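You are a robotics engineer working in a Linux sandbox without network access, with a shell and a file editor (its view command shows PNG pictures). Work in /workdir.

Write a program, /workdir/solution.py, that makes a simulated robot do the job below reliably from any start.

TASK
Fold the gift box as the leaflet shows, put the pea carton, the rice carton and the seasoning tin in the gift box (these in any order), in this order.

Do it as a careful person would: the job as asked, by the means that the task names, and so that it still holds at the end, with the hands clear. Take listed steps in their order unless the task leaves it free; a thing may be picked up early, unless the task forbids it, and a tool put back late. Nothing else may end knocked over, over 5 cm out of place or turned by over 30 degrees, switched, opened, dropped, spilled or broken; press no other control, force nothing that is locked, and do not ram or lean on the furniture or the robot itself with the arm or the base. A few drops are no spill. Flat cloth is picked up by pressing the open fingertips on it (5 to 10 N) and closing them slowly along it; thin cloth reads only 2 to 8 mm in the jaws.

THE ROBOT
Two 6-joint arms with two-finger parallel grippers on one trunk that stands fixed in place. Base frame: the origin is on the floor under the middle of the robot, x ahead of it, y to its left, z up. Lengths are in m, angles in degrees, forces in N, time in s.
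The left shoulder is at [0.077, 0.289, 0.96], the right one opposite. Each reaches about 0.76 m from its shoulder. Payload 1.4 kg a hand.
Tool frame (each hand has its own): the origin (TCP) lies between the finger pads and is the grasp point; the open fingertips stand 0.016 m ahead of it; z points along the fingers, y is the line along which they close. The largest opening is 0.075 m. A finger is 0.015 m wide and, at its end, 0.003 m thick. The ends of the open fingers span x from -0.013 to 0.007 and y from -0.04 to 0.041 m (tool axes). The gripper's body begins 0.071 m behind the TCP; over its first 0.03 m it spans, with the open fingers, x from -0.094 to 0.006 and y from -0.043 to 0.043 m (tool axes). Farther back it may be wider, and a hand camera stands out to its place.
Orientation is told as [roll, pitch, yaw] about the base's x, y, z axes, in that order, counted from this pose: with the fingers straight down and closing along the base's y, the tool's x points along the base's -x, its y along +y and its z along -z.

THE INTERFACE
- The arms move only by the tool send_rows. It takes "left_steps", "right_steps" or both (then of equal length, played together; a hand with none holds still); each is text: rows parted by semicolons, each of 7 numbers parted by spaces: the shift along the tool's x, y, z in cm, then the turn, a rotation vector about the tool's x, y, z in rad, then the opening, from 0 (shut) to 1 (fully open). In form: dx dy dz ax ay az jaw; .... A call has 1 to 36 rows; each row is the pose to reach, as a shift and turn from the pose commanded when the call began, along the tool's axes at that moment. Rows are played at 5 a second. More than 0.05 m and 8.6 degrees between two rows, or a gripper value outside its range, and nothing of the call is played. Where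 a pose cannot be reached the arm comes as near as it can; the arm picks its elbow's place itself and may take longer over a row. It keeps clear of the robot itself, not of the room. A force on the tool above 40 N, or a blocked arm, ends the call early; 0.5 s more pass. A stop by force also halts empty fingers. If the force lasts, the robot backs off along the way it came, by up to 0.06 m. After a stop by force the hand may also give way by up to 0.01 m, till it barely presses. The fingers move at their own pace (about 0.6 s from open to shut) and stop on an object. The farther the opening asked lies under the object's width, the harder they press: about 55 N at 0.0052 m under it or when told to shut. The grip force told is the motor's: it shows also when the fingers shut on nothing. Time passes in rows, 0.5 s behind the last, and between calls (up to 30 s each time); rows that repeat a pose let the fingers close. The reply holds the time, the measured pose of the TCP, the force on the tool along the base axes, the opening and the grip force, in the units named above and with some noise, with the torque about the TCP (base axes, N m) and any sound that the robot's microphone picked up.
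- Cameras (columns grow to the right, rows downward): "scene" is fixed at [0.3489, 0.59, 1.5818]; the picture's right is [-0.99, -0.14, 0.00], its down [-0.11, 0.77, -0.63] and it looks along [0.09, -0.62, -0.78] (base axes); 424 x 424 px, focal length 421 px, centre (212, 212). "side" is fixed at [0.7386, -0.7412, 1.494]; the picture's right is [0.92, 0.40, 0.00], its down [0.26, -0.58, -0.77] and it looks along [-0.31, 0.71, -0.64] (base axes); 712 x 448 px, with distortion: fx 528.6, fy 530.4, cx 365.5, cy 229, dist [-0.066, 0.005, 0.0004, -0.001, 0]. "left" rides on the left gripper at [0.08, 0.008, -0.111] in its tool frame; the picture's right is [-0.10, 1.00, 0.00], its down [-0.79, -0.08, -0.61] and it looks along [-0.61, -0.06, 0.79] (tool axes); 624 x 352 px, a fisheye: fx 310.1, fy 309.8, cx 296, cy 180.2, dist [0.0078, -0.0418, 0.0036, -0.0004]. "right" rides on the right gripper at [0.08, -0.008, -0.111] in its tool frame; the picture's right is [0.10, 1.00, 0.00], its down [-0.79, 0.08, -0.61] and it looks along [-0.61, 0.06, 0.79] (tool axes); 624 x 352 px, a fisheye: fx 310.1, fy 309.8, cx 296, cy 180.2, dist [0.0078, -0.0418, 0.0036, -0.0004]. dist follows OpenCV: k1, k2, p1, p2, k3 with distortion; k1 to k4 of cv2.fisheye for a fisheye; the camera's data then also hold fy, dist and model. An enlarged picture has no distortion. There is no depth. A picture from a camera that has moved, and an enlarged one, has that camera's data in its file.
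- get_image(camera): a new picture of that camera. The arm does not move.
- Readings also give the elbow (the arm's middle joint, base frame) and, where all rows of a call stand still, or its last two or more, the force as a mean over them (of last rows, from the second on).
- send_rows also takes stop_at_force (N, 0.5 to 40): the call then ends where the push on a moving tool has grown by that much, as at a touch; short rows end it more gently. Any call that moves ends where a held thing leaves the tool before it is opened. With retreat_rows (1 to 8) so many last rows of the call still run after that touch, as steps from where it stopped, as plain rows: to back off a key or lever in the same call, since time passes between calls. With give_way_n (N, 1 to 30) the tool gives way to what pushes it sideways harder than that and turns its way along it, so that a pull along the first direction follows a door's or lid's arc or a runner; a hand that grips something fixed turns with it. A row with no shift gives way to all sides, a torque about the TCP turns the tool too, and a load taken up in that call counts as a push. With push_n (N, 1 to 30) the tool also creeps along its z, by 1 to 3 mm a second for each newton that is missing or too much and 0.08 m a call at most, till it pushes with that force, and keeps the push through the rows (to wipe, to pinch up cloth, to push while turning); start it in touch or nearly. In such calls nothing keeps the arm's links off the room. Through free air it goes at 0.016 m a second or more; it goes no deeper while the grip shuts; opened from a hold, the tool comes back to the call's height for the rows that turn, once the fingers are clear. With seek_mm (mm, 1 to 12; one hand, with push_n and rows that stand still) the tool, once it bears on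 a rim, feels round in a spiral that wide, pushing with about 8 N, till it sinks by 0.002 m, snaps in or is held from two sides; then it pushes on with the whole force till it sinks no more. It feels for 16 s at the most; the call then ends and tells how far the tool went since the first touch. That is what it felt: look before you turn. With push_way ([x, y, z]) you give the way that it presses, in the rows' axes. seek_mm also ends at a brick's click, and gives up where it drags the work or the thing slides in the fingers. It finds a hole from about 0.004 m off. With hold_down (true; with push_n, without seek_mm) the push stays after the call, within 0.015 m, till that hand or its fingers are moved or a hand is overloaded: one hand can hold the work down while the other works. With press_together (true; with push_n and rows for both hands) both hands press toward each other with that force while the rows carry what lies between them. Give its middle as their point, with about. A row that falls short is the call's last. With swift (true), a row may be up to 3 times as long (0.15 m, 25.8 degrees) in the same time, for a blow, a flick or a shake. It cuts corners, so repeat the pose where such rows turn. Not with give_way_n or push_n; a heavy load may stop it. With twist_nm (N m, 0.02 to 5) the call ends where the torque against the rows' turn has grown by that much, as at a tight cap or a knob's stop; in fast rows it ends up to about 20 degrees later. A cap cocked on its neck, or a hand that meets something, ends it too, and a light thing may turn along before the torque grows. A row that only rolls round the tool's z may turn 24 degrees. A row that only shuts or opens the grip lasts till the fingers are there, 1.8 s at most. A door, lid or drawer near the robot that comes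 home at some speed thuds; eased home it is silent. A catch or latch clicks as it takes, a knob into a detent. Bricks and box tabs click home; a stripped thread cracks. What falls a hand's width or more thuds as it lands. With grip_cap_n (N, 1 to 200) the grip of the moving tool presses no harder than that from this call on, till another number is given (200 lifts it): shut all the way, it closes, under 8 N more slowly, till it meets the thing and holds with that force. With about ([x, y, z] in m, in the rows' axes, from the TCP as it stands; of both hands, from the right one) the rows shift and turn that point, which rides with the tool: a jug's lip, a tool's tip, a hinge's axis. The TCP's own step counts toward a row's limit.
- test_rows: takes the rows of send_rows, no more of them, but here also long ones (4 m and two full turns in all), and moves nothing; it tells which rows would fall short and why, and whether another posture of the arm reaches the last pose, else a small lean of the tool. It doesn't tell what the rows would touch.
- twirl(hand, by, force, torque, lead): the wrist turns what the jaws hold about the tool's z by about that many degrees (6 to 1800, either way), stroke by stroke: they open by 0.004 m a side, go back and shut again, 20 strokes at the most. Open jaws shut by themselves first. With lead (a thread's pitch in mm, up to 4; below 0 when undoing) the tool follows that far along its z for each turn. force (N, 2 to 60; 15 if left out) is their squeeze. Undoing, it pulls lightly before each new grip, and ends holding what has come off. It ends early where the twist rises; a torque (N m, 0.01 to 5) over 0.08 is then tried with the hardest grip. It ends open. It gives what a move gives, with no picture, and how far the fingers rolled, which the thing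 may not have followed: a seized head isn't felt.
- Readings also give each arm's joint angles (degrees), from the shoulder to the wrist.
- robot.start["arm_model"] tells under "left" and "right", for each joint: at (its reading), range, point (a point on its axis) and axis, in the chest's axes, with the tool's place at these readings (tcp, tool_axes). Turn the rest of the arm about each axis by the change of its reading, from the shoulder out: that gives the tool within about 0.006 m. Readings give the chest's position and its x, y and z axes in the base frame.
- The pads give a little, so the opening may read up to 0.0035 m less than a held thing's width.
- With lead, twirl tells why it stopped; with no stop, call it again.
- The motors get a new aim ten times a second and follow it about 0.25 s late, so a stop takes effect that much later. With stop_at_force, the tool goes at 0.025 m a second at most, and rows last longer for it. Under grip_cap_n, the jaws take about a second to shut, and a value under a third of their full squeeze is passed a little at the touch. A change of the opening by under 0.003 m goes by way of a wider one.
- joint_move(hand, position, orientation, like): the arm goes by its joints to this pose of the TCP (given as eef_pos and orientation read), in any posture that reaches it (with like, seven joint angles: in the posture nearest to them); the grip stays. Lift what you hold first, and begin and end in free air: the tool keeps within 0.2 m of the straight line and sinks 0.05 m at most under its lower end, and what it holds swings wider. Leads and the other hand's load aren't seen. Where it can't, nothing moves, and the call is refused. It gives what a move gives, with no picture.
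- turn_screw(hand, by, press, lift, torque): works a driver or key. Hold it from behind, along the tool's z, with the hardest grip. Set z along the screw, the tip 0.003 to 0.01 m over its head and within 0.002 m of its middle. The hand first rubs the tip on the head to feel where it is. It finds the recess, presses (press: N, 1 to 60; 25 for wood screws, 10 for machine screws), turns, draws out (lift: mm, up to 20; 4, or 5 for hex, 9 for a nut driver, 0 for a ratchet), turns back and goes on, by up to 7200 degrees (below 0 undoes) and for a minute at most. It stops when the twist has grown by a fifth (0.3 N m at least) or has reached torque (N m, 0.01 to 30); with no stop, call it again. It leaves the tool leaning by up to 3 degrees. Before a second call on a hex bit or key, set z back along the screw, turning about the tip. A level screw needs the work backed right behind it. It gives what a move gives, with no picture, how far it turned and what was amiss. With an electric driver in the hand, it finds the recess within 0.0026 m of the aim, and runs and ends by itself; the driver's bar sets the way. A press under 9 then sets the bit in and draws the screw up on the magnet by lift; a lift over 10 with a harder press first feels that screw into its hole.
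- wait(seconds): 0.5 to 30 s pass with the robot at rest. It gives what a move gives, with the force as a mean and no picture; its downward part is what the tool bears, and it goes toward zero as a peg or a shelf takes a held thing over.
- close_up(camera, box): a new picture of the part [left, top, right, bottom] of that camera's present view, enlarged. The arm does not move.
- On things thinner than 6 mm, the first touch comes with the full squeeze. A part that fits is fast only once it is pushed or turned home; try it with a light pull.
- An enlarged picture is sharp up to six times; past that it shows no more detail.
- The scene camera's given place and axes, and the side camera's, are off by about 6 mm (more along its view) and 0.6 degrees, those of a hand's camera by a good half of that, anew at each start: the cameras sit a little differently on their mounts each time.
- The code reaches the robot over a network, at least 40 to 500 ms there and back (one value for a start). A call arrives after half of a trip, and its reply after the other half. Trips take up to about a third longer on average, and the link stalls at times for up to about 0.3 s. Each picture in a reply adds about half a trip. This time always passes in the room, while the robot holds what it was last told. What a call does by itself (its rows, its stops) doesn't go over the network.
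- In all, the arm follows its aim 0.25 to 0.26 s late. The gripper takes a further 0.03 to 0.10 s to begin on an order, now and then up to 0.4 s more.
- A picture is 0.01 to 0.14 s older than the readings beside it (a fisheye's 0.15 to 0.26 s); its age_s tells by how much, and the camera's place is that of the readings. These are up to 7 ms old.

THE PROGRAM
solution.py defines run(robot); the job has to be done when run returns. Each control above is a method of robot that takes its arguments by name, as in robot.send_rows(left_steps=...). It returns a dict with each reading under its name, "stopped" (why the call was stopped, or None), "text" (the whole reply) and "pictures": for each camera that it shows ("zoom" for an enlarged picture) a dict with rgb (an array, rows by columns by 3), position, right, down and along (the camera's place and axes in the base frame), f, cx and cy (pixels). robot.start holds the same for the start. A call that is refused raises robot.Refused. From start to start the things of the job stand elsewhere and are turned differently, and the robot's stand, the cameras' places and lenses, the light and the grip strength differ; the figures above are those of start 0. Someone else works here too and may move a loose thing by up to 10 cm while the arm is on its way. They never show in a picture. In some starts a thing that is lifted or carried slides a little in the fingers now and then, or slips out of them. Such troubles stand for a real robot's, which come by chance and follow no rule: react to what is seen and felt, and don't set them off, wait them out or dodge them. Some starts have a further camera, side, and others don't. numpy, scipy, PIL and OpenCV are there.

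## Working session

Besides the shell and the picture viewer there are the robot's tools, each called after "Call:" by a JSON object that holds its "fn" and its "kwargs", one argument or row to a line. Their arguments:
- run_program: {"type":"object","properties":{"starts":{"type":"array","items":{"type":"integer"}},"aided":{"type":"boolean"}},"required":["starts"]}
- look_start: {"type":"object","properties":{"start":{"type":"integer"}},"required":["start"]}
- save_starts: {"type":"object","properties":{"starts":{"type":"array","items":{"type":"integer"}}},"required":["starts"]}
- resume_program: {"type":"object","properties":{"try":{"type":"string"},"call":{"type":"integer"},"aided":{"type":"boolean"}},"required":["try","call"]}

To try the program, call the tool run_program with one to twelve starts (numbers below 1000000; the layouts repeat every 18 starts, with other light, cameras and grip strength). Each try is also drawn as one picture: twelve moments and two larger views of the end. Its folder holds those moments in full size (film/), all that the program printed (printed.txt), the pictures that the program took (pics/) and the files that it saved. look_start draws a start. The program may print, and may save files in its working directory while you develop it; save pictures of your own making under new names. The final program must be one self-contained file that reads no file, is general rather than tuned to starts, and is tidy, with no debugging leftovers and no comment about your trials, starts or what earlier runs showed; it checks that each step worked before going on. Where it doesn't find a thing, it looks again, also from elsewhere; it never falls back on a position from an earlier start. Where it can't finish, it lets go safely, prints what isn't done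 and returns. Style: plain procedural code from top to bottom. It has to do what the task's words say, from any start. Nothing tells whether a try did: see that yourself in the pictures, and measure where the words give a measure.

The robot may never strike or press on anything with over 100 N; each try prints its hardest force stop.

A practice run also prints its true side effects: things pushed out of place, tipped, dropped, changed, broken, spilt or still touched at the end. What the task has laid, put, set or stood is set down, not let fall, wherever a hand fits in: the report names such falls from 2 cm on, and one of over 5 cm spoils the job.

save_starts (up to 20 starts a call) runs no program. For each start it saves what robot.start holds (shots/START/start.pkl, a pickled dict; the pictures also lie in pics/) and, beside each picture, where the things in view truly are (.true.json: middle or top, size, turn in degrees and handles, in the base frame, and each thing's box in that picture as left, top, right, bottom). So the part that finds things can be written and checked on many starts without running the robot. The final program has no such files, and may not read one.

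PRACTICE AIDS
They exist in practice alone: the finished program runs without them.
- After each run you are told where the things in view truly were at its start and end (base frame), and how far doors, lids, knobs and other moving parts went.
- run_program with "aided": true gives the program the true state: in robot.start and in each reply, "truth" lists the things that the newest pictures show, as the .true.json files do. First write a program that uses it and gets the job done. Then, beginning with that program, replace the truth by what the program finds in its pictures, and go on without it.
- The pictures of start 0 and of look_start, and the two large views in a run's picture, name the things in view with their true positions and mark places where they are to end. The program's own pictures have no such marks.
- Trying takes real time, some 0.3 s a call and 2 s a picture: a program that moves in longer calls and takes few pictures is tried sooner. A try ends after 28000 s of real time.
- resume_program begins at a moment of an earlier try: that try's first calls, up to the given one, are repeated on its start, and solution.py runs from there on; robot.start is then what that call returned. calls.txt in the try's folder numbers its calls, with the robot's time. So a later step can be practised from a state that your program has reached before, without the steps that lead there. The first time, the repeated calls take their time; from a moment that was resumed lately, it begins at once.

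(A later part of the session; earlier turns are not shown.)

```bash
cd /workdir && cat src/b_model.py
```

```text
# ---------------------------------------------------------------- the box and how it looks

HALF_WIDTH, HALF_LENGTH, WALL, CARD = 69, 113, 53, 3
EAR_HINGE = 110
SIDES = (1, -1)
CREASES = ([(kind, s) for kind in ('wall', 'end', 'top', 'inner') for s in SIDES]
           + [('ear', s, e) for s in SIDES for e in SIDES])


def rectangle(x0, x1, y0, y1):
    return [(x0, y0), (x1, y0), (x1, y1), (x0, y1)]


def panels(angles):
    """The frame (in the box frame) and the outline of every panel at these crease angles."""
    floor = shift(z=CARD / 2)
    parts = [(floor, rectangle(-HALF_WIDTH, HALF_WIDTH, -HALF_LENGTH, HALF_LENGTH))]
    for s in SIDES:
        wall = floor @ np.diag([s, 1, 1, 1]) @ shift(HALF_WIDTH) @ turn('y', -angles['wall', s])
        parts.append((wall, rectangle(0, WALL, -EAR_HINGE, EAR_HINGE)))
        for e in SIDES:
            ear = wall @ np.diag([1, e, 1, 1]) @ shift(y=EAR_HINGE) @ turn('x', angles['ear', s, e])
            parts.append((ear, [(4.5, 0), (51.6, 0), (49.6, 37), (37, 64), (5, 64)]))
        end = floor @ np.diag([1, s, 1, 1]) @ shift(y=HALF_LENGTH) @ turn('x', angles['end', s])
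        top = end @ shift(y=WALL) @ turn('x', angles['top', s])
        inner = top @ shift(y=7) @ turn('x', angles['inner', s])
        parts += [(end, rectangle(-HALF_WIDTH, HALF_WIDTH, 0, WALL)), (top, rectangle(-66, 66, 0, 7)),
                  (inner, [(-66, 0), (66, 0), (64, 51), (-64, 51)])]
    return [(T, np.array(outline, float)) for T, outline in parts]


def pixels(picture, points):
    """Where points, given in the camera's frame, show in its picture."""
    x, y, z = np.moveaxis(points, -1, 0)
    if picture.get('model') == 'fisheye':
        radius = np.hypot(x, y) + 1e-9
        theta = np.arctan2(radius, z)
        bent = theta * np.polyval([*picture['dist'][::-1], 1], theta ** 2)
        u, v = np.where(theta < 1.3, bent, 9) / radius * np.array([x, y])
    else:
        u, v = np.array([x, y]) / np.maximum(z, 1e-3)
        if 'dist' in picture:
            k1, k2, p1, p2, k3 = picture['dist']
            r2 = np.minimum(u * u + v * v, 3)
            gain = np.polyval([k3, k2, k1, 1], r2)
            u, v = (u * gain + 2 * p1 * u * v + p2 * (r2 + 2 * u * u),
                    v * gain + 2 * p2 * u * v + p1 * (r2 + 2 * v * v))
    return np.stack([picture['cx'] + picture['f'] * u, picture['cy'] + picture.get('fy', picture['f']) * v], -1) - 0.5


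def colours(picture, uv):
    """Smoothed colours at pixel positions (a grid of them); nan outside the picture."""
    uv = np.clip(uv, -9, 9999).astype(np.float32)
    return cv2.remap(picture['smooth'], uv[..., 0], uv[..., 1], cv2.INTER_LINEAR, borderValue=(np.nan,) * 3)


def redness(rgb):
    """About 1 on the card and 0 or less on wood and on grey, in any light."""
    return np.log(rgb[..., 0] * rgb[..., 2] / rgb[..., 1] ** 2)


def prepare(picture, offset=np.zeros(3)):
    R = rotmat(rotvec(np.array([picture['right'], picture['down'], picture['along']]).T))
    smooth = cv2.GaussianBlur(picture['rgb'].astype(np.float32), (0, 0), 0.7) + 4
    red = smooth[redness(smooth) > 0.6]
    return dict(picture, pose=frame(R, 1000 * vec(*picture['position'])) @ shift(*offset), smooth=smooth,
                card=np.median(red, 0) if len(red) > 200 else vec(160, 60, 60))


def photograph(camera):
    reply = S.robot.get_image(camera=camera)
    dbg_reply(reply)
    return prepare(reply['pictures'][camera], S.mount.get(camera, np.zeros(3)))


def find_fingertip(picture, uv, side):
    """The pixel of the dark fingertip that is expected near uv; None without a light background."""
    u, v = np.round(uv).astype(int)
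    patch = cv2.resize(picture['smooth'][v - 18:v + 44, u - 30:u + 31, 0], None, fx=4, fy=4,
                       interpolation=cv2.INTER_CUBIC)
    row, column = 4 * 54, 4 * (30 + 10 * side)
    dark = np.median(patch[row - 8:row + 8, column - 8:column + 8])
    light = np.median(patch[:40, 60:180])
    labels = cv2.connectedComponents((patch < (dark + light) / 2).astype(np.uint8))[1]
    rows, columns = np.nonzero(labels == labels[row, column])
    if light < 1.4 * dark or rows.min() < 4:
        return None
    return vec(u - 30, v - 18) + (vec(columns[rows < rows.min() + 12].mean(), rows.min()) + 0.5) / 4 - 0.5


def calibrate_mount(hand):
    """Find how the hand's camera sits from where it sees its own open fingertips."""
    if hand in S.mount:
        return
    picture = photograph(hand)
    tips = apply(inv(picture['pose']) @ measured(hand), [(6.2, 39.4 * side, 16) for side in SIDES])
    seen = [find_fingertip(picture, uv, side) for uv, side in zip(pixels(picture, tips), SIDES)]
    if any(uv is None for uv in seen):
        return
    J = np.array([(pixels(picture, tips - e) - pixels(picture, tips)).ravel() for e in np.eye(3)]).T
    error = (np.array(seen) - pixels(picture, tips)).ravel()
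    offset = np.linalg.solve(J.T @ J + np.eye(3) / 30, J.T @ error)
    dbg('mount %s %s %s' % (hand, offset.round(1), (J @ offset - error).round(1)))
    if np.abs(J @ offset - error).max() < 2 and np.linalg.norm(offset) < 18:
        S.mount[hand] = offset


def on_panels(parts, index, local):
    T = np.array([part[0] for part in parts])[index]
    return np.einsum('nij,nj->ni', T[:, :3, :3], local) + T[:, :3, 3]


def hits_card(parts, eye, points):
    """Whether the rays from the eye through these points meet any panel."""
    hit = np.zeros(len(points), bool)
    for T, outline in parts:
        start = apply(inv(T), eye)
        ray = apply(inv(T), points) - start
        edge = np.roll(outline, -1, 0) - outline
        for z in (-CARD / 2, 0, CARD / 2):
            reach = (z - start[2]) / np.where(abs(ray[:, 2]) < 1e-9, 1e-9, ray[:, 2])
            spot = (start[:2] + reach[:, None] * ray[:, :2])[:, None] - outline
            hit |= (reach > 0) & (edge[:, 0] * spot[..., 1] >= edge[:, 1] * spot[..., 0]).all(1)
    return hit


def silhouette(picture, box, parts):
    """Points of the box's outline in a picture: panel, place on it, pixel, outward normal, weight."""
    view = inv(picture['pose']) @ box
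    eye = inv(view)[:3, 3]
    rows = []
    for i, (T, outline) in enumerate(parts):
        own = apply(inv(T), eye)
        for p, q in zip(outline, np.roll(outline, -1, 0)):
            count = max(1, int(np.linalg.norm(q - p) / 5))
            along = (q - p) / np.linalg.norm(q - p)
            out = vec(along[1], -along[0])
            face = -np.sign(own[2] * (out @ (own[:2] - p)))
            rows += [(i, *(p + (k + 0.5) / count * (q - p)), face * CARD / 2, *along, 0, *out, face, np.sign(own[2]))
                     for k in range(count)]
    rows = np.array(rows)
    index, local = rows[:, 0].astype(int), rows[:, 1:4]
    points = on_panels(parts, index, local)
    along, out = (on_panels(parts, index, local + rows[:, k:k + 3]) - points for k in (4, 7))
    across = np.cross(along, points - eye)
    across *= (np.sign((across * out).sum(1)) / (np.linalg.norm(across, axis=1) + 1e-9))[:, None]
    pixel = np.linalg.norm(points - eye, axis=1, keepdims=True) / picture['f']
    keep = ~hits_card(parts, eye, points + across * pixel) & ~hits_card(parts, eye, points + 4 * across * pixel)
    local[:, 2] = rows[:, 10] * CARD / 2        # the cut edges are brown: the red ends on the near face
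    points = on_panels(parts, index, local)
    uv = pixels(picture, apply(view, points))
    tangent = pixels(picture, apply(view, points + along)) - uv
    length = np.linalg.norm(tangent, axis=1) + 1e-9
    normal = tangent[:, ::-1] * [1, -1] / length[:, None]
    normal *= np.sign(((pixels(picture, apply(view, points + across)) - uv) * normal).sum(1))[:, None]
    keep &= (uv > 3).all(1) & (uv < vec(*picture['rgb'].shape[1::-1]) - 4).all(1)
    return index[keep], local[keep], uv[keep], normal[keep], np.minimum(1, 1.25 * length[keep])


def find_edges(picture, uv, normal, reach):
    """How far along each normal the card's red ends on something lighter; nan where it does not."""
    steps = np.arange(-reach - 4, reach + 4.1)
    rgb = colours(picture, uv[:, None] + steps[None, :, None] * normal[:, None])
    k = np.arange(3, len(steps) - 4)
    inside, outside = (rgb[:, k - 2] + rgb[:, k - 1]) / 2, (rgb[:, k + 2] + rgb[:, k + 3]) / 2
    before, after = ((rgb[:, k + d] - (inside + outside) / 2) @ [1, -2, 1] for d in (0, 1))
    edge = ((redness(inside) > 0.4) & (redness(inside) - redness(outside) > 0.45) & (redness(outside) < 0.3)
            & (outside[..., 1] > 1.15 * inside[..., 1]) & (before >= 0) & (after < 0))
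    at = np.where(edge, steps[k] + before / np.where(edge, before - after, 1), np.inf)
    nearest = at[np.arange(len(uv)), np.abs(at).argmin(1)]
    return np.where(np.isfinite(nearest), nearest, np.nan)


def fit_box(picture, box, angles, doubt, loose, pivot):
    """Fit the box's pose (doubt: x, y, z, roll, pitch, yaw) and its loose creases to a picture."""
    view = inv(picture['pose'])
    sigma = np.r_[doubt, list(loose.values())]
    x = np.zeros(len(sigma))

    def state(x):
        T = shift(*x[:3]) @ about(rotmat(np.r_[x[3:5], 0]), pivot) @ box @ turn('z', x[5])
        return T, {**angles, **{name: angles[name] + change for name, change in zip(loose, x[6:])}}

    for reach in (36, 30, 24, 18, 12, 8, 5, 3, 3):
        T, now = state(x)
        index, local, uv, normal, weight = silhouette(picture, T, panels(now))
        error = find_edges(picture, uv, normal, reach) if len(uv) else np.zeros(0)
        seen = ~np.isnan(error)
        if seen.sum() < 10:
            return None
        index, local, uv, normal, weight, error = (v[seen] for v in (index, local, uv, normal, weight, error))
        J = []
        for nudge in 0.01 * np.eye(len(x)):
            T, now = state(x + nudge)
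            moved = pixels(picture, apply(view @ T, on_panels(panels(now), index, local)))
            J.append(((moved - uv) * normal).sum(1) / 0.01)
        J, change, scale = np.transpose(J), np.zeros(len(x)), max(0.5, reach / 6)
        for width in scale * vec(3, 3, 1, 1, 1, 1):
            w = weight / (1 + ((error - J @ change) / width) ** 2) / (3 * scale) ** 2
            H = J.T @ (J * w[:, None]) + np.diag(sigma ** -2.0)
            change = np.linalg.solve(H, J.T @ (w * error) - x / sigma ** 2)
        x += change
    T, now = state(x)
    _, _, uv, normal, _ = silhouette(picture, T, panels(now))
    if len(uv) < 10:
        return None
    matched = np.abs(find_edges(picture, uv, normal, 3)) < 2
    inside, outside = card_evidence(picture, uv + normal * vec(-3, 4)[:, None, None])
    return SimpleNamespace(box=T, angles=now, change=x, doubt=np.sqrt(np.diag(inv(H))), matched=matched.sum(),
                           clashes=(~matched & ((inside < 0) | (outside > 0))).sum())


def card_evidence(picture, uv):
    """1 where pixels show the card, -1 where they show bare wood, else 0 (it may be hidden there)."""
    rgb = colours(picture, uv)
    wood = (redness(rgb) < 0.2) & (rgb[..., 0] > 0.6 * picture['card'][0]) & (rgb[..., 1] > 1.2 * picture['card'][1])
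    return (redness(rgb) > 0.55) * 1.0 - wood


def search_box(pictures):
    """The level pose in which the box, folded as it now is, best covers the red in these pictures."""
    cell, margin = 6, 45
    x, y = np.meshgrid(np.arange(-150, 950, cell), np.arange(-450, 900, cell), indexing='ij')
    points = np.vstack([apply(T, np.c_[0.7 * outline + 0.3 * outline.mean(0), np.zeros(len(outline))])
                        for T, outline in panels(S.angles)]
                       + [[(u, v, CARD) for u in (-60, 0, 60) for v in (-100, -50, 0, 50, 100)]]
                       + [on_panels(panels(S.angles), [i] * 5, np.c_[[46] * 5, np.linspace(-80, 80, 5), [0] * 5])
                          for i in (1, 7)])
    layer = np.round(points[:, 2] / 12).astype(int)
    maps = {k: sum(card_evidence(p, pixels(p, apply(inv(p['pose']), np.dstack([x, y, 0 * x + S.table + 12 * k]))))
                   for p in pictures) for k in set(layer)}
    maps = {k: cv2.GaussianBlur(m, (0, 0), 1.2) for k, m in maps.items()}
    best = (-np.inf, None)
    for direction in range(0, 360, 4):
        steps = np.round(points @ spin('z', direction - 90).T / cell).astype(int)[:, :2] + margin
        score = sum(maps[k][i:i + len(x) - 2 * margin, j:j + x.shape[1] - 2 * margin] for k, (i, j) in zip(layer, steps))
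        i, j = np.add(np.unravel_index(score.argmax(), score.shape), margin)
        if score.max() > best[0]:
            best = (score.max(), level_frame(x[i, j], y[i, j], direction))
    return best[1] if best[0] > 0.3 * len(points) else None


def look(hand, loose={}, guesses=[{}], doubt=12, picture=None):
    """Measure the box, and with it the hand's own tilt and height error. None if it is not as thought.

    loose tells how unsure some crease angles are; guesses are other angles to begin from."""
    picture = picture or photograph(hand)
    tip = apply(measured(hand), TIP)
    start = about(S.tilt[hand].T, tip) @ shift(z=S.height_error[hand]) @ S.box
    fits = [fit_box(picture, start, {**S.angles, **guess}, [doubt, doubt, 5, 2, 2, doubt / 3], loose, tip)
            for guess in guesses]
    fit = max(filter(None, fits), key=lambda fit: fit.matched - 3 * fit.clashes, default=None)
    dbg_fit(picture, fit, loose)
    if fit is None or fit.matched < 30 or fit.clashes > 0.2 * fit.matched:
        return None
    S.tilt[hand] = rotmat(np.degrees(np.cross(fit.box[:3, 2], UP)))
    box = about(S.tilt[hand], tip) @ fit.box
    S.height_error[hand] = box[2, 3] - S.table
    S.box, S.angles = level_frame(*box[:2, 3], heading(box)), fit.angles
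    return fit


def find_box(hand, loose={}, guesses=[{}]):
    """Look for the box afresh, with the fixed cameras too."""
    picture = photograph(hand)
    box = search_box([picture] + [photograph(camera) for camera in S.fixed_cameras])
    if box is None:
        return None
    S.box = level_frame(*box[:2, 3], heading(S.box) + wrap(heading(box) - heading(S.box), 180))
    return look(hand, loose, guesses, 20, picture)


def apart(a, b):
    """How far the ends of the box lie apart in two poses."""
    ends = [(0, HALF_LENGTH * e, 0) for e in SIDES]
    return np.linalg.norm(apply(a, ends) - apply(b, ends), axis=1).max()


def sight(hand, spot, R, loose={}, guesses=[{}]):
    """Hold the hand over this spot of the box and measure the box from there."""
    for lift in (0, 0, 50, 25):
        expected = S.box
        travel(hand, pose(hand, spot + UP * lift, R))
        if (look(hand, loose, guesses) or find_box(hand, loose, guesses)) and apart(expected, S.box) < 40:
            return
    raise Trouble('the box cannot be made out')


def begin(robot):
    S.robot, S.reply = robot, robot.start
    if 'left_eef_pos' not in S.reply: wait(0.5)  # dbg
    S.model = robot.start['arm_model']
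    S.chest = 1000 * vec(*S.reply['chest position'])
    S.aim = {hand: measured(hand) for hand in HANDS}
    S.jaw = dict.fromkeys(HANDS, OPEN)
    S.tilt = dict.fromkeys(HANDS, np.eye(3))
    S.height_error = dict.fromkeys(HANDS, 0.0)
    S.mount, S.goods, S.clicks, S.holding = {}, {}, 0, False
    S.angles = dict.fromkeys(CREASES, 0.0)
    S.table = 740.0
    S.box = level_frame(400, 200, 90)
    S.fixed_cameras = [name for name in ('scene', 'side') if name in robot.start['pictures']]
    S.fixed_cameras = ['scene']  # dbg
    S.wood = {hand: wood_tint(prepare(robot.start['pictures'][hand])) for hand in HANDS if hand in robot.start['pictures']}
    dbg_reply(robot.start)
```

```bash
cd /workdir && cat src/c_drag.py src/d_walls.py
```

```text
# ---------------------------------------------------------------- sliding the flat blank

def between(start, goal, share):
    return level_frame(*(start[:2, 3] + share * (goal[:2, 3] - start[:2, 3])),
                       heading(start) + share * wrap(heading(goal) - heading(start)))


def drag(hand, goal, load=20):
    """Press both fingertips on the flat card where an ear meets its wall, and slide the box to a pose."""
    start = S.box
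    grasps = [(vec(95 * s, 128 * e, CARD), axes(closing)) for s in SIDES for e in SIDES for closing in (90, -90)
              if apply(goal, (95 * s, 128 * e, 0))[0] > S.table_edge + 45]
    spot, R = max(grasps, key=lambda grasp: room(hand, *[between(start, goal, share) @ frame(grasp[1], grasp[0] + TIP)
                                                        for share in (0, 0.5, 1)]))
    spread(hand)
    sight(hand, spot + UP * 100, R)
    T = land(hand, spot, R, load)
    spot, R = apply(T, TIP), T[:3, :3]
    start = S.box
    count = int(max(np.linalg.norm(goal - start) / 12, abs(wrap(heading(goal) - heading(start))) / 4)) + 1
    for first in range(0, count, 8):
        S.height_error[hand] += apply(in_box(hand), TIP)[2] - CARD
        path = []
        for k in range(first + 1, min(first + 8, count) + 1):
            before = apply(S.box, spot)
            S.box = between(start, goal, k / count)
            ahead = spot - apply(inv(S.box), before)
            path.append(pose(hand, spot, R, TIP, load * (0.25 * ahead / np.linalg.norm(ahead) - UP)))
        move(hand, *path)
        dbg('drag', hand)
    relax(hand)
    rise(hand, 90)


def survey_table():
    """Find the blank, and how much free table there is between its front edge and the leaflet."""
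    hand = 'left'
    for x, y, yaw in ((None,) * 3, (330, 200, 0), (380, 330, -60), (380, 100, 0)):
        if x:
            travel(hand, frame(spin('z', yaw) @ DOWN, (x, y, S.table + 220)))
        calibrate_mount(hand)
        if find_box(hand):
            break
    else:
        raise Trouble('the box is not to be seen')
    extent = np.vstack([apply(S.box @ T, np.c_[outline, 0 * outline[:, 0]]) for T, outline in panels(S.angles)])[:, 0]
    travel(hand, frame(spin('z', 90) @ DOWN, (380, 270, S.table + 220)))
    calibrate_mount(hand)
    look(hand)
    picture = sort_pixels(hand)
    x, y = np.meshgrid(np.arange(100, 720, 5), np.arange(180, 480, 10), indexing='ij')
    uv = pixels(picture, apply(inv(picture['pose']), np.dstack([x, y, 0 * x + S.table]))).astype(np.float32)
    free, grey = (cv2.remap(mask.astype(np.uint8), uv[..., 0], uv[..., 1], cv2.INTER_NEAREST).sum(1)
                  for mask in (picture['wood'] | picture['card'], picture[TIN]))
    blocked = x[grey > 2 + 0.2 * free, 0]
    S.table_edge = blocked[blocked < extent.min() + 20].max(initial=100)
    leaflet = blocked[blocked > extent.max() - 20].min(initial=720)
    S.turning_spot = (np.clip(leaflet - 245, max(S.table_edge + 60, 275), 370), 320)
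    dbg('edge %.0f leaflet %.0f blank %.0f %.0f' % (S.table_edge, leaflet, extent.min(), extent.max())); dbg_good(picture, TIN, None, 0)


# ---------------------------------------------------------------- the long walls

def pinch(hand, edge, closing, side, tilt=42, cap=16, load=25):
    """Crease a flat panel: one finger pins the card behind its hinge, the other draws its edge up."""
    R = axes(closing, -2.3 * side)
    outward = side * axes(closing)[:, 1]
    point = edge + outward * (6 - OPEN / 2) + UP * CARD / 2
    spread(hand)
    land(hand, point, R, load, finger(-side, 0.25 * OPEN))
    width = grip(hand, cap)
    dbg('pinch', hand)
    if width > 50:
        T, pin = in_box(hand), finger(-side, width)
        move(hand, *[pose(hand, apply(T, pin), rotmat(np.cross(outward, UP) * lean) @ T[:3, :3], pin,
                          -3 * outward - load * UP) for lean in np.arange(6, tilt + 1, 6)], rate=8.5)
        dbg('   tilt', hand)
    spread(hand)
    move(hand, measured(hand), shift(z=40) @ measured(hand) @ shift(z=-30), step=15)


def wall_axes(s, lean):
    """Jaws across a long wall, the hand leaning this far toward the middle of the box."""
    return axes(180, -s * lean)


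def along_wall():
    """The place along the walls where the left arm works most freely."""
    return np.clip(335 - S.box[0, 3], -50, 70)


def look_at_wall(s, *guesses):
    """Measure the box from over a low wall, or from its middle, where a high one is not seen edge on."""
    spot = vec(s * 60, along_wall(), 95) if guesses[0] < 45 else vec(0, along_wall(), 115)
    spread('left')
    sight('left', spot, wall_axes(s, 0), {('wall', s): 8, ('wall', -s): 2}, [{('wall', s): angle} for angle in guesses])
    return S.angles['wall', s]


def fold_wall(hand, s, peak):
    """Take a partly raised wall between the jaws, bend it far inward and hold it there till the crease has set."""
    angle, depth = S.angles['wall', s], 16
    first, radius = max(angle, 45), WALL - depth
    hinge = vec(s * HALF_WIDTH, along_wall(), CARD / 2)
    on_wall = lambda a, r: hinge + r * vec(s * cos(a), 0, sin(a))
    bent = lambda a: pose(hand, on_wall(a, radius), wall_axes(s, a - 90), force=-UP * np.interp(a, [45, 90, 138, 152], [0, 3, 8, 20]))
    edge, R, at = on_wall(angle, WALL), wall_axes(s, first - 90), TIP + vec(0, -s * 7, -depth)
    travel(hand, pose(hand, edge, R, at + UP * 60))
    arrive(hand, pose(hand, edge, R, at + UP * (depth + 10)), jaw=30)
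    move(hand, pose(hand, edge, R, at), step=8)
    dbg('astride', hand)
    move(hand, bent(first), jaw=0, step=5, rest=3, grip_cap_n=200)
    dbg('gripped', hand)
    if not 1 < opening(hand) < 6:
        raise Trouble('the left hand missed the wall')
    angles = np.linspace(first, peak, int((peak - first) / 5) + 2)
    move(hand, *map(bent, angles), rate=8.5)
    dbg('over', hand)
    wait(7)
    dbg('held', hand)
    move(hand, *map(bent, np.linspace(peak, sprung(peak), 12)), rate=8.5)
    spread(hand, 30)
    move(hand, measured(hand) @ shift(z=-50))
    S.angles['wall', s] = sprung(peak)
    for e in SIDES:
        S.angles['ear', s, e] = np.interp(peak, [140, 153], [0, -20])


def sprung(peak):
    """The angle to which a crease springs back after it was held at this one."""
    return 0.57 * peak


def lay_lengthwise():
    """Bring the box to point away from the robot, so that the hand can lean far across it."""
    for _ in range(6):
        goal = level_frame(*S.turning_spot, 180 * round(heading(S.box) / 180))
        if np.linalg.norm(goal[:2, 3] - S.box[:2, 3]) < 30 and abs(wrap(heading(goal) - heading(S.box))) < 15:
            if abs(wrap(heading(S.box))) > 90:
                swap_ends()
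            return
        if max(S.angles['wall', s] for s in SIDES) > 60:
            carry(goal)
        else:
            drag('left', goal)
        spread('left')
        sight('left', vec(0, 0, 150), S.box[:3, :3].T @ spin('z', -60) @ DOWN)
    raise Trouble('the blank does not slide into place')


def raise_wall(s, peak):
    guesses = [S.angles['wall', s], 25, 55]
    for _ in range(7):
        lay_lengthwise()
        angle = look_at_wall(s, *guesses)
        if angle > 70:
            return
        if angle < 14:
            pinch('left', vec(s * (HALF_WIDTH + WALL * cos(angle)), along_wall(), 0), 180, -s)
            guesses = [20, 5, 35]
        else:
            fold_wall('left', s, peak)
            guesses = [sprung(peak), 55, 25]
    raise Trouble('a long wall does not stay up')
```

```bash
cd /workdir && cat src/e_ends.py src/g_main.py src/z_dbg.py src/x2.py; cat mk.sh
```

```text
# ---------------------------------------------------------------- moving the box by a wall

def swap_ends():
    """Count the box's sides and ends from the other end."""
    S.box = S.box @ turn('z', 180)
    S.angles = {(name[0], *(-side for side in name[1:])): angle for name, angle in S.angles.items()}


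def take_wall(hand, s, along, R, height=28):
    point = vec(s * (HALF_WIDTH + height / np.tan(np.radians(S.angles['wall', s]))), along, height)
    travel(hand, pose(hand, point, R, TIP + UP * 70))
    move(hand, pose(hand, point, R, TIP + UP * 35), jaw=50)
    arrive(hand, pose(hand, point, R), step=12)
    width = grip(hand)
    dbg('take', hand)
    if not 1 < width < 6:
        raise Trouble('the %s hand missed the wall' % hand)


def let_go(hand, width=30):
    relax(hand)
    spread(hand, width)
    move(hand, S.aim[hand] @ shift(z=-70))


def carry(goal):
    """Slide the box to a pose by one long wall, turning it where its flaps have room."""
    hand = 'left'
    release()

    def path(twist):
        stops = [S.box, goal]
        if abs(twist) > 60:
            stops[1:1] = [level_frame(*S.turning_spot, heading(S.box) + share * twist) for share in (0.25, 0.5, 0.75)]
        return [between(start, end, share) for start, end in zip(stops, stops[1:])
                for share in np.linspace(0, 1, int(abs(wrap(heading(end) - heading(start))) / 7) + 2)[1:]]

    def space(s, R, twist):
        return room(hand, *[box @ frame(R, (s * HALF_WIDTH, 0, 45)) for box in [S.box, *path(twist)[::-4]]])

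    twist = wrap(heading(goal) - heading(S.box))
    s, R, twist = max([(s, axes(closing), way) for s in SIDES if S.angles['wall', s] > 60 for closing in (0, 180)
                       for way in (twist, twist - 360 * np.sign(twist)) if abs(way) < 200], key=lambda way: space(*way))
    dbg('carry s %d twist %.0f room %.0f' % (s, twist, space(s, R, twist)))
    spread(hand)
    sight(hand, vec(0, 0, 120), R, {('wall', side): 5 for side in SIDES})
    take_wall(hand, s, 0, R)
    held = inv(S.box) @ S.aim[hand]
    move(hand, *[box @ held for box in path(twist)], step=18)
    arrive(hand, S.aim[hand])
    S.box = goal
    dbg('carried', hand)
    let_go(hand)


def hold():
    """At the bench the right hand takes the near wall and keeps the box down, for the left to work on its far end."""
    for _ in range(3):
        if S.holding:
            return
        if apart(S.box, S.bench) > 40:
            carry(S.bench)
        travel('left', pose('left', vec(0, 200, 150), axes(90)))
        spread('right')
        sight('right', vec(-30, -200, 135), axes(180), {('wall', s): 5 for s in SIDES})
        if apart(S.box, S.bench) > 40:
            park('right')
            continue
        take_wall('right', -1, -55, axes(180, 0, -30))
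        press('right', TIP, 8)
        dbg('held', 'right')
        S.holding = True
    if not S.holding:
        raise Trouble('the box does not stay where it is put')


def park(hand):
    x, y, yaw = {'left': (330, 430, 0), 'right': (330, -170, 30)}[hand]
    travel(hand, frame(spin('z', yaw) @ DOWN, (x, y, S.table + 220)))


def release():
    if S.holding:
        S.holding = False
        let_go('right')
        park('right')


# ---------------------------------------------------------------- the ears and the ends

def look_at_end(loose, guesses=[{}]):
    spread('left')
    sight('left', vec(0, 140, 110), axes(90), {('wall', 1): 3, ('wall', -1): 3, **loose}, guesses)


def fold_ear(s, peak=160):
    """Take an ear between the jaws and swing it far in about its crease."""
    hand, lever, height = 'left', 42, 31
    angle = S.angles['ear', s, 1]
    first, hinge = max(angle, 5), vec(s * HALF_WIDTH, EAR_HINGE, height)
    R = lambda a: axes(90 - 90 * s + s * a)
    swung = lambda a: pose(hand, hinge + lever * vec(-s * sin(a), cos(a), 0), R(a))
    spot = hinge + lever * vec(-s * sin(angle), cos(angle), 0) + vec(s * height / np.tan(np.radians(S.angles['wall', s])), 0, 0)
    travel(hand, pose(hand, spot + UP * 60, R(first)))
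    move(hand, pose(hand, spot + UP * 35, R(first)), jaw=50)
    arrive(hand, pose(hand, spot, R(first)), step=12)
    move(hand, swung(first), jaw=0, step=5, rest=3, grip_cap_n=200)
    dbg('ear', hand)
    if not 1 < opening(hand) < 6:
        raise Trouble('the left hand missed an ear')
    move(hand, *map(swung, np.linspace(first, peak, int((peak - first) / 6.5) + 2)), rest=1)
    dbg('ear over', hand, 'right')
    move(hand, *map(swung, np.linspace(peak, 90, 12)))
    spread(hand, 25)
    rise(hand, 70)
    S.angles['ear', s, 1] = 80


def fold_ears():
    hold()
    ears = [('ear', s, 1) for s in SIDES]
    look_at_end(dict.fromkeys(ears, 6))
    for s in SIDES:
        for _ in range(3):
            if S.angles['ear', s, 1] > 65:
                break
            fold_ear(s)
            look_at_end(dict.fromkeys(ears, 6), [{('ear', s, 1): angle} for angle in (80, 40, 0)])
    if min(S.angles[ear] for ear in ears) <= 65:
        raise Trouble('an ear does not stay in')


def roll_end():
    hand = 'left'

    def lead(y, z, lean, width=0, force=(0, 0)):
        return pose(hand, vec(0, y, z), axes(90, -lean, -max(0, lean - 25)), finger(-1, width), -vec(0, *force))

    spread(hand, 0)
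    travel(hand, lead(255, 50, 42))
    move(hand, lead(250, 12, 42), step=15)
    down, held = measured('right'), S.aim['right']
    up = shift(z=16) @ about(rotmat(8 * S.box[:3, 0]), apply(down, TIP)) @ down
    move('right', down, up, step=12, rest=1)
    dbg('lifted', hand, 'right')
    move(hand, lead(200, 12, 42), step=12)
    dbg('under', hand, 'right')
    move('right', down, held, step=12)
    dbg('lowered', hand, 'right')
    move(hand, *[lead(HALF_LENGTH + r * cos(a), r * sin(a), lean, force=(push, 0))
                 for a, r, lean, push in ((20, 80, 42, 2), (35, 72, 40, 2), (50, 62, 35, 3), (70, 50, 22, 4), (84, 42, 10, 7))],
         step=10, rest=1)
    dbg('upright', hand)
    offset = apply(in_box(hand), TIP)[1] - (HALF_LENGTH + 4.5)
    S.box = S.box @ shift(y=offset)
    move(hand, lead(118, 55, 10, force=(4, 0)), lead(114, 75, 12, force=(3, 0)), step=8)
    dbg('up', hand)
    sweep = ((105, 33, 15, 0, 3), (125, 33, 18, 0, 3.5), (145, 33, 20, 55, 4), (170, 33, 15, 55, 4), (195, 33, 8, 52, 4), (220, 35, 0, 46, 4),
             (235, 38, 0, 40, 3))
    move(hand, *[lead(110 + r * cos(a), 56 + r * sin(a), lean, width, (push * sin(a), -push * cos(a))) for a, r, lean, width, push in sweep],
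         jaw=[stage[3] for stage in sweep], step=6)
    dbg('swept', hand)
    while move(hand, lead(109.5, 22, 0), jaw=0, step=4, rest=3, grip_cap_n=200):
        pass
    dbg('squeezed', hand)
    S.box = S.box @ shift(y=apply(in_box(hand), TIP)[1] - 109.5)
    move(hand, lead(109.5, 22, 0, force=(0, 24)), jaw=0, step=5, rest=2, grip_cap_n=12)
    dbg('pushed', hand)
    move(hand, rest=4, grip_cap_n=8)
    dbg('eased', hand)
    relax(hand)
    spread(hand, 30)
    dbg('open', hand)
    rise(hand, 80)
    dbg('risen', hand)
    S.angles.update({(kind, 1): 90 for kind in ('end', 'top', 'inner')})
    S.angles.update({('ear', s, 1): 90 for s in SIDES})


def click_end():
    """Press the top of the double wall with both fingertips, over the tabs."""
    hand, R, at = 'left', axes(0), TIP - vec(3, 0, 0)
    travel(hand, pose(hand, vec(0, 108, 85), R, at))
    arrive(hand, pose(hand, vec(0, 108, 66), R, at), jaw=70)
    move(hand, *[pose(hand, vec(0, 108, 56), R, at, -UP * force) for force in (4, 10, 16, 20)], step=4, rest=1)
    dbg('top', hand)
    relax(hand)
    rise(hand, 60)
    dbg('done', hand)


def close_end():
    """Roll the end wall over the ears till its tabs have clicked home."""
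    hold()
    folds = [(kind, 1) for kind in ('end', 'top', 'inner')]
    look_at_end(dict.fromkeys(folds, 6), [dict(zip(folds, angles)) for angles in ((0, 0, 0), (50, 50, 60), (50, 10, 10), (90, 72, 106))])
    S.clicks = 0
    roll_end()
    click_end()
    if not S.clicks:
        raise Trouble('the tabs of an end wall have not clicked home')


# ---------------------------------------------------------------- the job

def back_off():
    """Let go and lift both hands clear."""
    S.holding = False
    for hand in HANDS:
        relax(hand)
        spread(hand, np.clip(opening(hand) + 12, 30, OPEN))
        if measured(hand)[2, 3] < S.table + 150:
            move(hand, S.aim[hand] @ shift(z=-50), shift(z=50) @ S.aim[hand] @ shift(z=-50))
    for hand in HANDS:
        park(hand)


def attempt(step, *arguments):
    """Do a step; where it fails, back off and begin it again."""
    for tries_left in (2, 1, 0):
        try:
            return step(*arguments)
        except (Trouble, S.robot.Refused) as trouble:
            dbg('TROUBLE %s: %s' % (step.__name__, trouble), *HANDS)
            back_off()
            if not tries_left:
                raise


def fold_box():
    attempt(survey_table)
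    calibrate_mount('right')
    survey_goods(GOODS)
    park('right')
    S.bench = clear_pose(max(345, S.table_edge + 70), 235, 88)
    dbg('bench %s' % S.bench[:2, 3])
    attempt(raise_wall, 1, 152)
    attempt(raise_wall, -1, 140)
    dbg_save()
    for _ in SIDES:
        swap_ends()
        release()
        attempt(fold_ears)
        dbg_save()
    attempt(close_end)
    dbg_save()
    release()
    swap_ends()
    attempt(close_end)
    release()
    dbg_save()


def pack_box():
    survey_goods(GOODS)
    park('right')
    attempt(carry, clear_pose(max(350, S.table_edge + 120), 70, 145))
    park('left')
    dbg_save()
    packed = set()
    for _ in range(3):
        for name in GOODS:
            if name not in packed and (name in S.goods or survey_goods([name])):
                attempt(pack, name)
        packed = check_packed(GOODS)
        if len(packed) == len(GOODS):
            break
    park('right')
    dbg('packed %s' % packed, 'right')


import re, pickle
np.set_printoptions(precision=1, suppress=True, linewidth=200)
LOG = open('log.txt', 'w'); LOG2 = open('moves.txt', 'w'); LAST = {}; TR = {}; SEEN = set(); CNT = [0]
def dbg_reply(r):
    if r.get('truth'):
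        SEEN.clear()
        for t in r['truth']: TR[t['name']] = t; SEEN.add(t['name'])
    if 'left_eef_pos' in r and r is not S.robot.start:
        CNT[0] += 1
        for h in HANDS:
            if not hasattr(S, 'aim'): break
            if h in LAST and np.abs(LAST[h] - np.r_[measured(h)[:3, 3], opening(h)]).max() < 0.6: continue
            LAST[h] = np.r_[measured(h)[:3, 3], opening(h)]
            D = S.aim[h][:3, 3] - measured(h)[:3, 3]
            print('%5.1f %s at %s rpy %s aim-at %s rot %s F %s M %s o%.1f g%.0f q %s' % (r['time_s'], h[0], measured(h)[:3, 3], vec(*r[h + '_orientation']), D, rotvec(S.aim[h][:3, :3] @ measured(h)[:3, :3].T), vec(*r[h + '_contact_force']), r[h + '_wrist_torque'], opening(h), r[h + '_finger_force'], vec(*r[h + '_joint angles'])[JOINTS].round()), file=LOG2, flush=True)
        ex = [l[:130] for l in r['text'].split('\n') if not re.match(r'(left|right|chest|time|stops)[_ ]', l) and 'as much as was asked' not in l and l.strip()]
        for l in r['text'].split('\n'):
            if 'as much as was asked' in l: print('      ', l[:200], file=LOG2)
        if ex: print('   !!', ex, file=LOG, flush=True)
def true_angles():
    if 'gift box' not in TR or not hasattr(S, 'box'): return {}
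    b = TR['gift box']; flip = 1 if abs(wrap(b['yaw'] - heading(S.box))) < 90 else -1
    out = {}
    for n, t in TR.items():
        if 'now' not in t or not n.startswith('gift box '): continue
        w = n.split()[2:]; e = flip * (1 if 'right' in w else -1); s = flip * (1 if 'front' in w else -1)
        k = ('ear', s, e) if 'ear' in w else ('end', e) if 'outer' in w else ('top', e) if 'top' in w else ('inner', e) if 'inner' in w else ('wall', s)
        out[k] = (t['now'], n in SEEN)
    return out
def nm(k): return k[0][0].replace('e', 'E' if k[0] == 'end' else 'e') + ''.join('+' if v > 0 else '-' for v in k[1:])
def dbg(tag, *hands):
    s = '%4.0f %s' % (S.reply['time_s'], tag)
    for h in hands:
        T = in_box(h); y = T[:3, 1]
        s += ' | %s tip %s lean %.1f F %s o%.1f g%.0f' % (h[0], apply(T, TIP), np.degrees(np.arcsin(y[2])), (S.box[:3, :3].T @ S.reply[h + '_contact_force']).round(), opening(h), S.reply[h + '_finger_force'])
    if hands and 'gift box' in TR:
        b = TR['gift box']; s += ' | box %s h%.0f t%s ' % ([round(v * 1000) for v in b['centre']], wrap(b['yaw'] - heading(S.box), 180) + heading(S.box), b['tilt'])
        s += ' '.join('%s%s%.0f' % (nm(k), '=' if seen else '?', v) for k, (v, seen) in sorted(true_angles().items()) if abs(v) > 1.5)
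    print(s, file=LOG, flush=True)
NF = [0]
def dbg_fit(pic, fit, loose):
    NF[0] += 1; t = true_angles()
    pickle.dump(dict(pic={k: v for k, v in pic.items() if k != 'smooth'}, S={k: v for k, v in vars(S).items() if k != 'robot' and k != 'reply'}, reply={k: v for k, v in S.reply.items() if k != 'pictures'}, loose=loose, truth=t, fit=fit), open('fit%03d.pkl' % NF[0], 'wb'))
    if fit is None: return dbg('fit%d none' % NF[0])
    dbg('fit%d %d/%d d%s sd%s ' % (NF[0], fit.matched, fit.clashes, fit.change[:6], fit.doubt[:3]) + ' '.join('%s %.0f~%.0f(%s)' % (nm(k), fit.angles[k], d, '%.0f' % t[k][0] if k in t else '') for k, d in zip(loose, fit.doubt[6:])))
def dbg_snap(name, cam, P=None, r=200):
    if P is None: p = S.robot.get_image(camera=cam); dbg_reply(p); p = p['pictures'][cam]
    else:
        if cam not in S.__dict__.setdefault('dbgcam', {}) or cam in HANDS: S.dbgcam[cam] = {k: v for k, v in prepare(S.robot.get_image(camera=cam)['pictures'][cam]).items() if k != 'smooth'}
        pic = S.dbgcam[cam]; Q = apply(inv(pic['pose']), P); uv = pixels(pic, Q); w = pic['f'] * r / Q[2]; H, W = pic['rgb'].shape[:2]
        p = S.robot.close_up(camera=cam, box=[int(max(0, uv[0] - w)), int(max(0, uv[1] - w)), int(min(W, uv[0] + w)), int(min(H, uv[1] + w))]); dbg_reply(p); p = p['pictures']['zoom']
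    NF[0] += 1; cv2.imwrite('s%03d_%s.png' % (NF[0], name), p['rgb'][:, :, ::-1])
def dbg_true_box(want):
    b = TR['gift box']; S.box = level_frame(b['centre'][0] * 1000, b['centre'][1] * 1000, wrap(b['yaw'] - want, 180) + want)
def dbg_save():
    NF[0] += 1; dbg('SAVE state%03d' % NF[0])
    pickle.dump({k: v for k, v in vars(S).items() if k not in ('robot', 'reply', 'dbgcam')}, open('state%03d.pkl' % NF[0], 'wb'))
def dbg_load(blob):
    import base64; vars(S).update(pickle.loads(base64.b64decode(blob)))
def dbg_good(pic, name, place, match):
    NF[0] += 1; t = TR.get(name)
    s = 'good%d %s match %.2f' % (NF[0], name[:4], match)
    if place is not None:
        s += ' at %s yaw %.0f' % (place[:3, 3], heading(place) - 90)
        if t: s += ' err %s %.0f%s' % (place[:3, 3] - 1000 * vec(*t['centre']), wrap(heading(place) - 90 - t['yaw'], 180), '' if name in SEEN else '?')
    dbg(s)
    im = pic['rgb'][:, :, ::-1].copy(); im[pic['hidden']] //= 2
    for mask, col in ((pic[name], (255, 0, 0)), (None if place is None else shadow(pic, apply(place, corners(name))), (255, 0, 255))):
        if mask is not None: cv2.drawContours(im, cv2.findContours(mask.astype(np.uint8), cv2.RETR_LIST, cv2.CHAIN_APPROX_NONE)[0], -1, col, 1)
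    cv2.putText(im, '%.2f' % match, (5, 340), 0, 0.7, (0, 255, 255), 2); cv2.imwrite('g%03d.png' % NF[0], im)
    pickle.dump(dict(pic={k: v for k, v in pic.items() if k in ('rgb', 'position', 'right', 'down', 'along', 'f', 'fy', 'cx', 'cy', 'dist', 'model')}, S={k: v for k, v in vars(S).items() if k not in ('robot', 'reply', 'dbgcam')}, reply={k: v for k, v in S.reply.items() if k != 'pictures'}, name=name, truth=t), open('good%03d.pkl' % NF[0], 'wb'))


def run(robot):
    begin(robot); dbg_load(STATE)
    S.wood = {h: vec(0.2, -0.33) for h in HANDS}
    S.bench, S.turning_spot, S.table_edge, S.holding = level_frame(345, 235, 88), (310, 320), 180, True
    roll_end()
    click_end()
    release()
    swap_ends()
    attempt(fold_ears)
    dbg_save()
    attempt(close_end)
    release()
    dbg_save()
    pack_box()
#!/bin/bash
# mk.sh part... : dev build
cd /workdir; cat src/a_base.py src/b_model.py src/c_drag.py src/d_walls.py src/e_ends.py src/f_goods.py src/g_main.py $(for f in "$@"; do echo src/$f.py; done) src/z_dbg.py > solution.py; python3 -m py_compile solution.py
```

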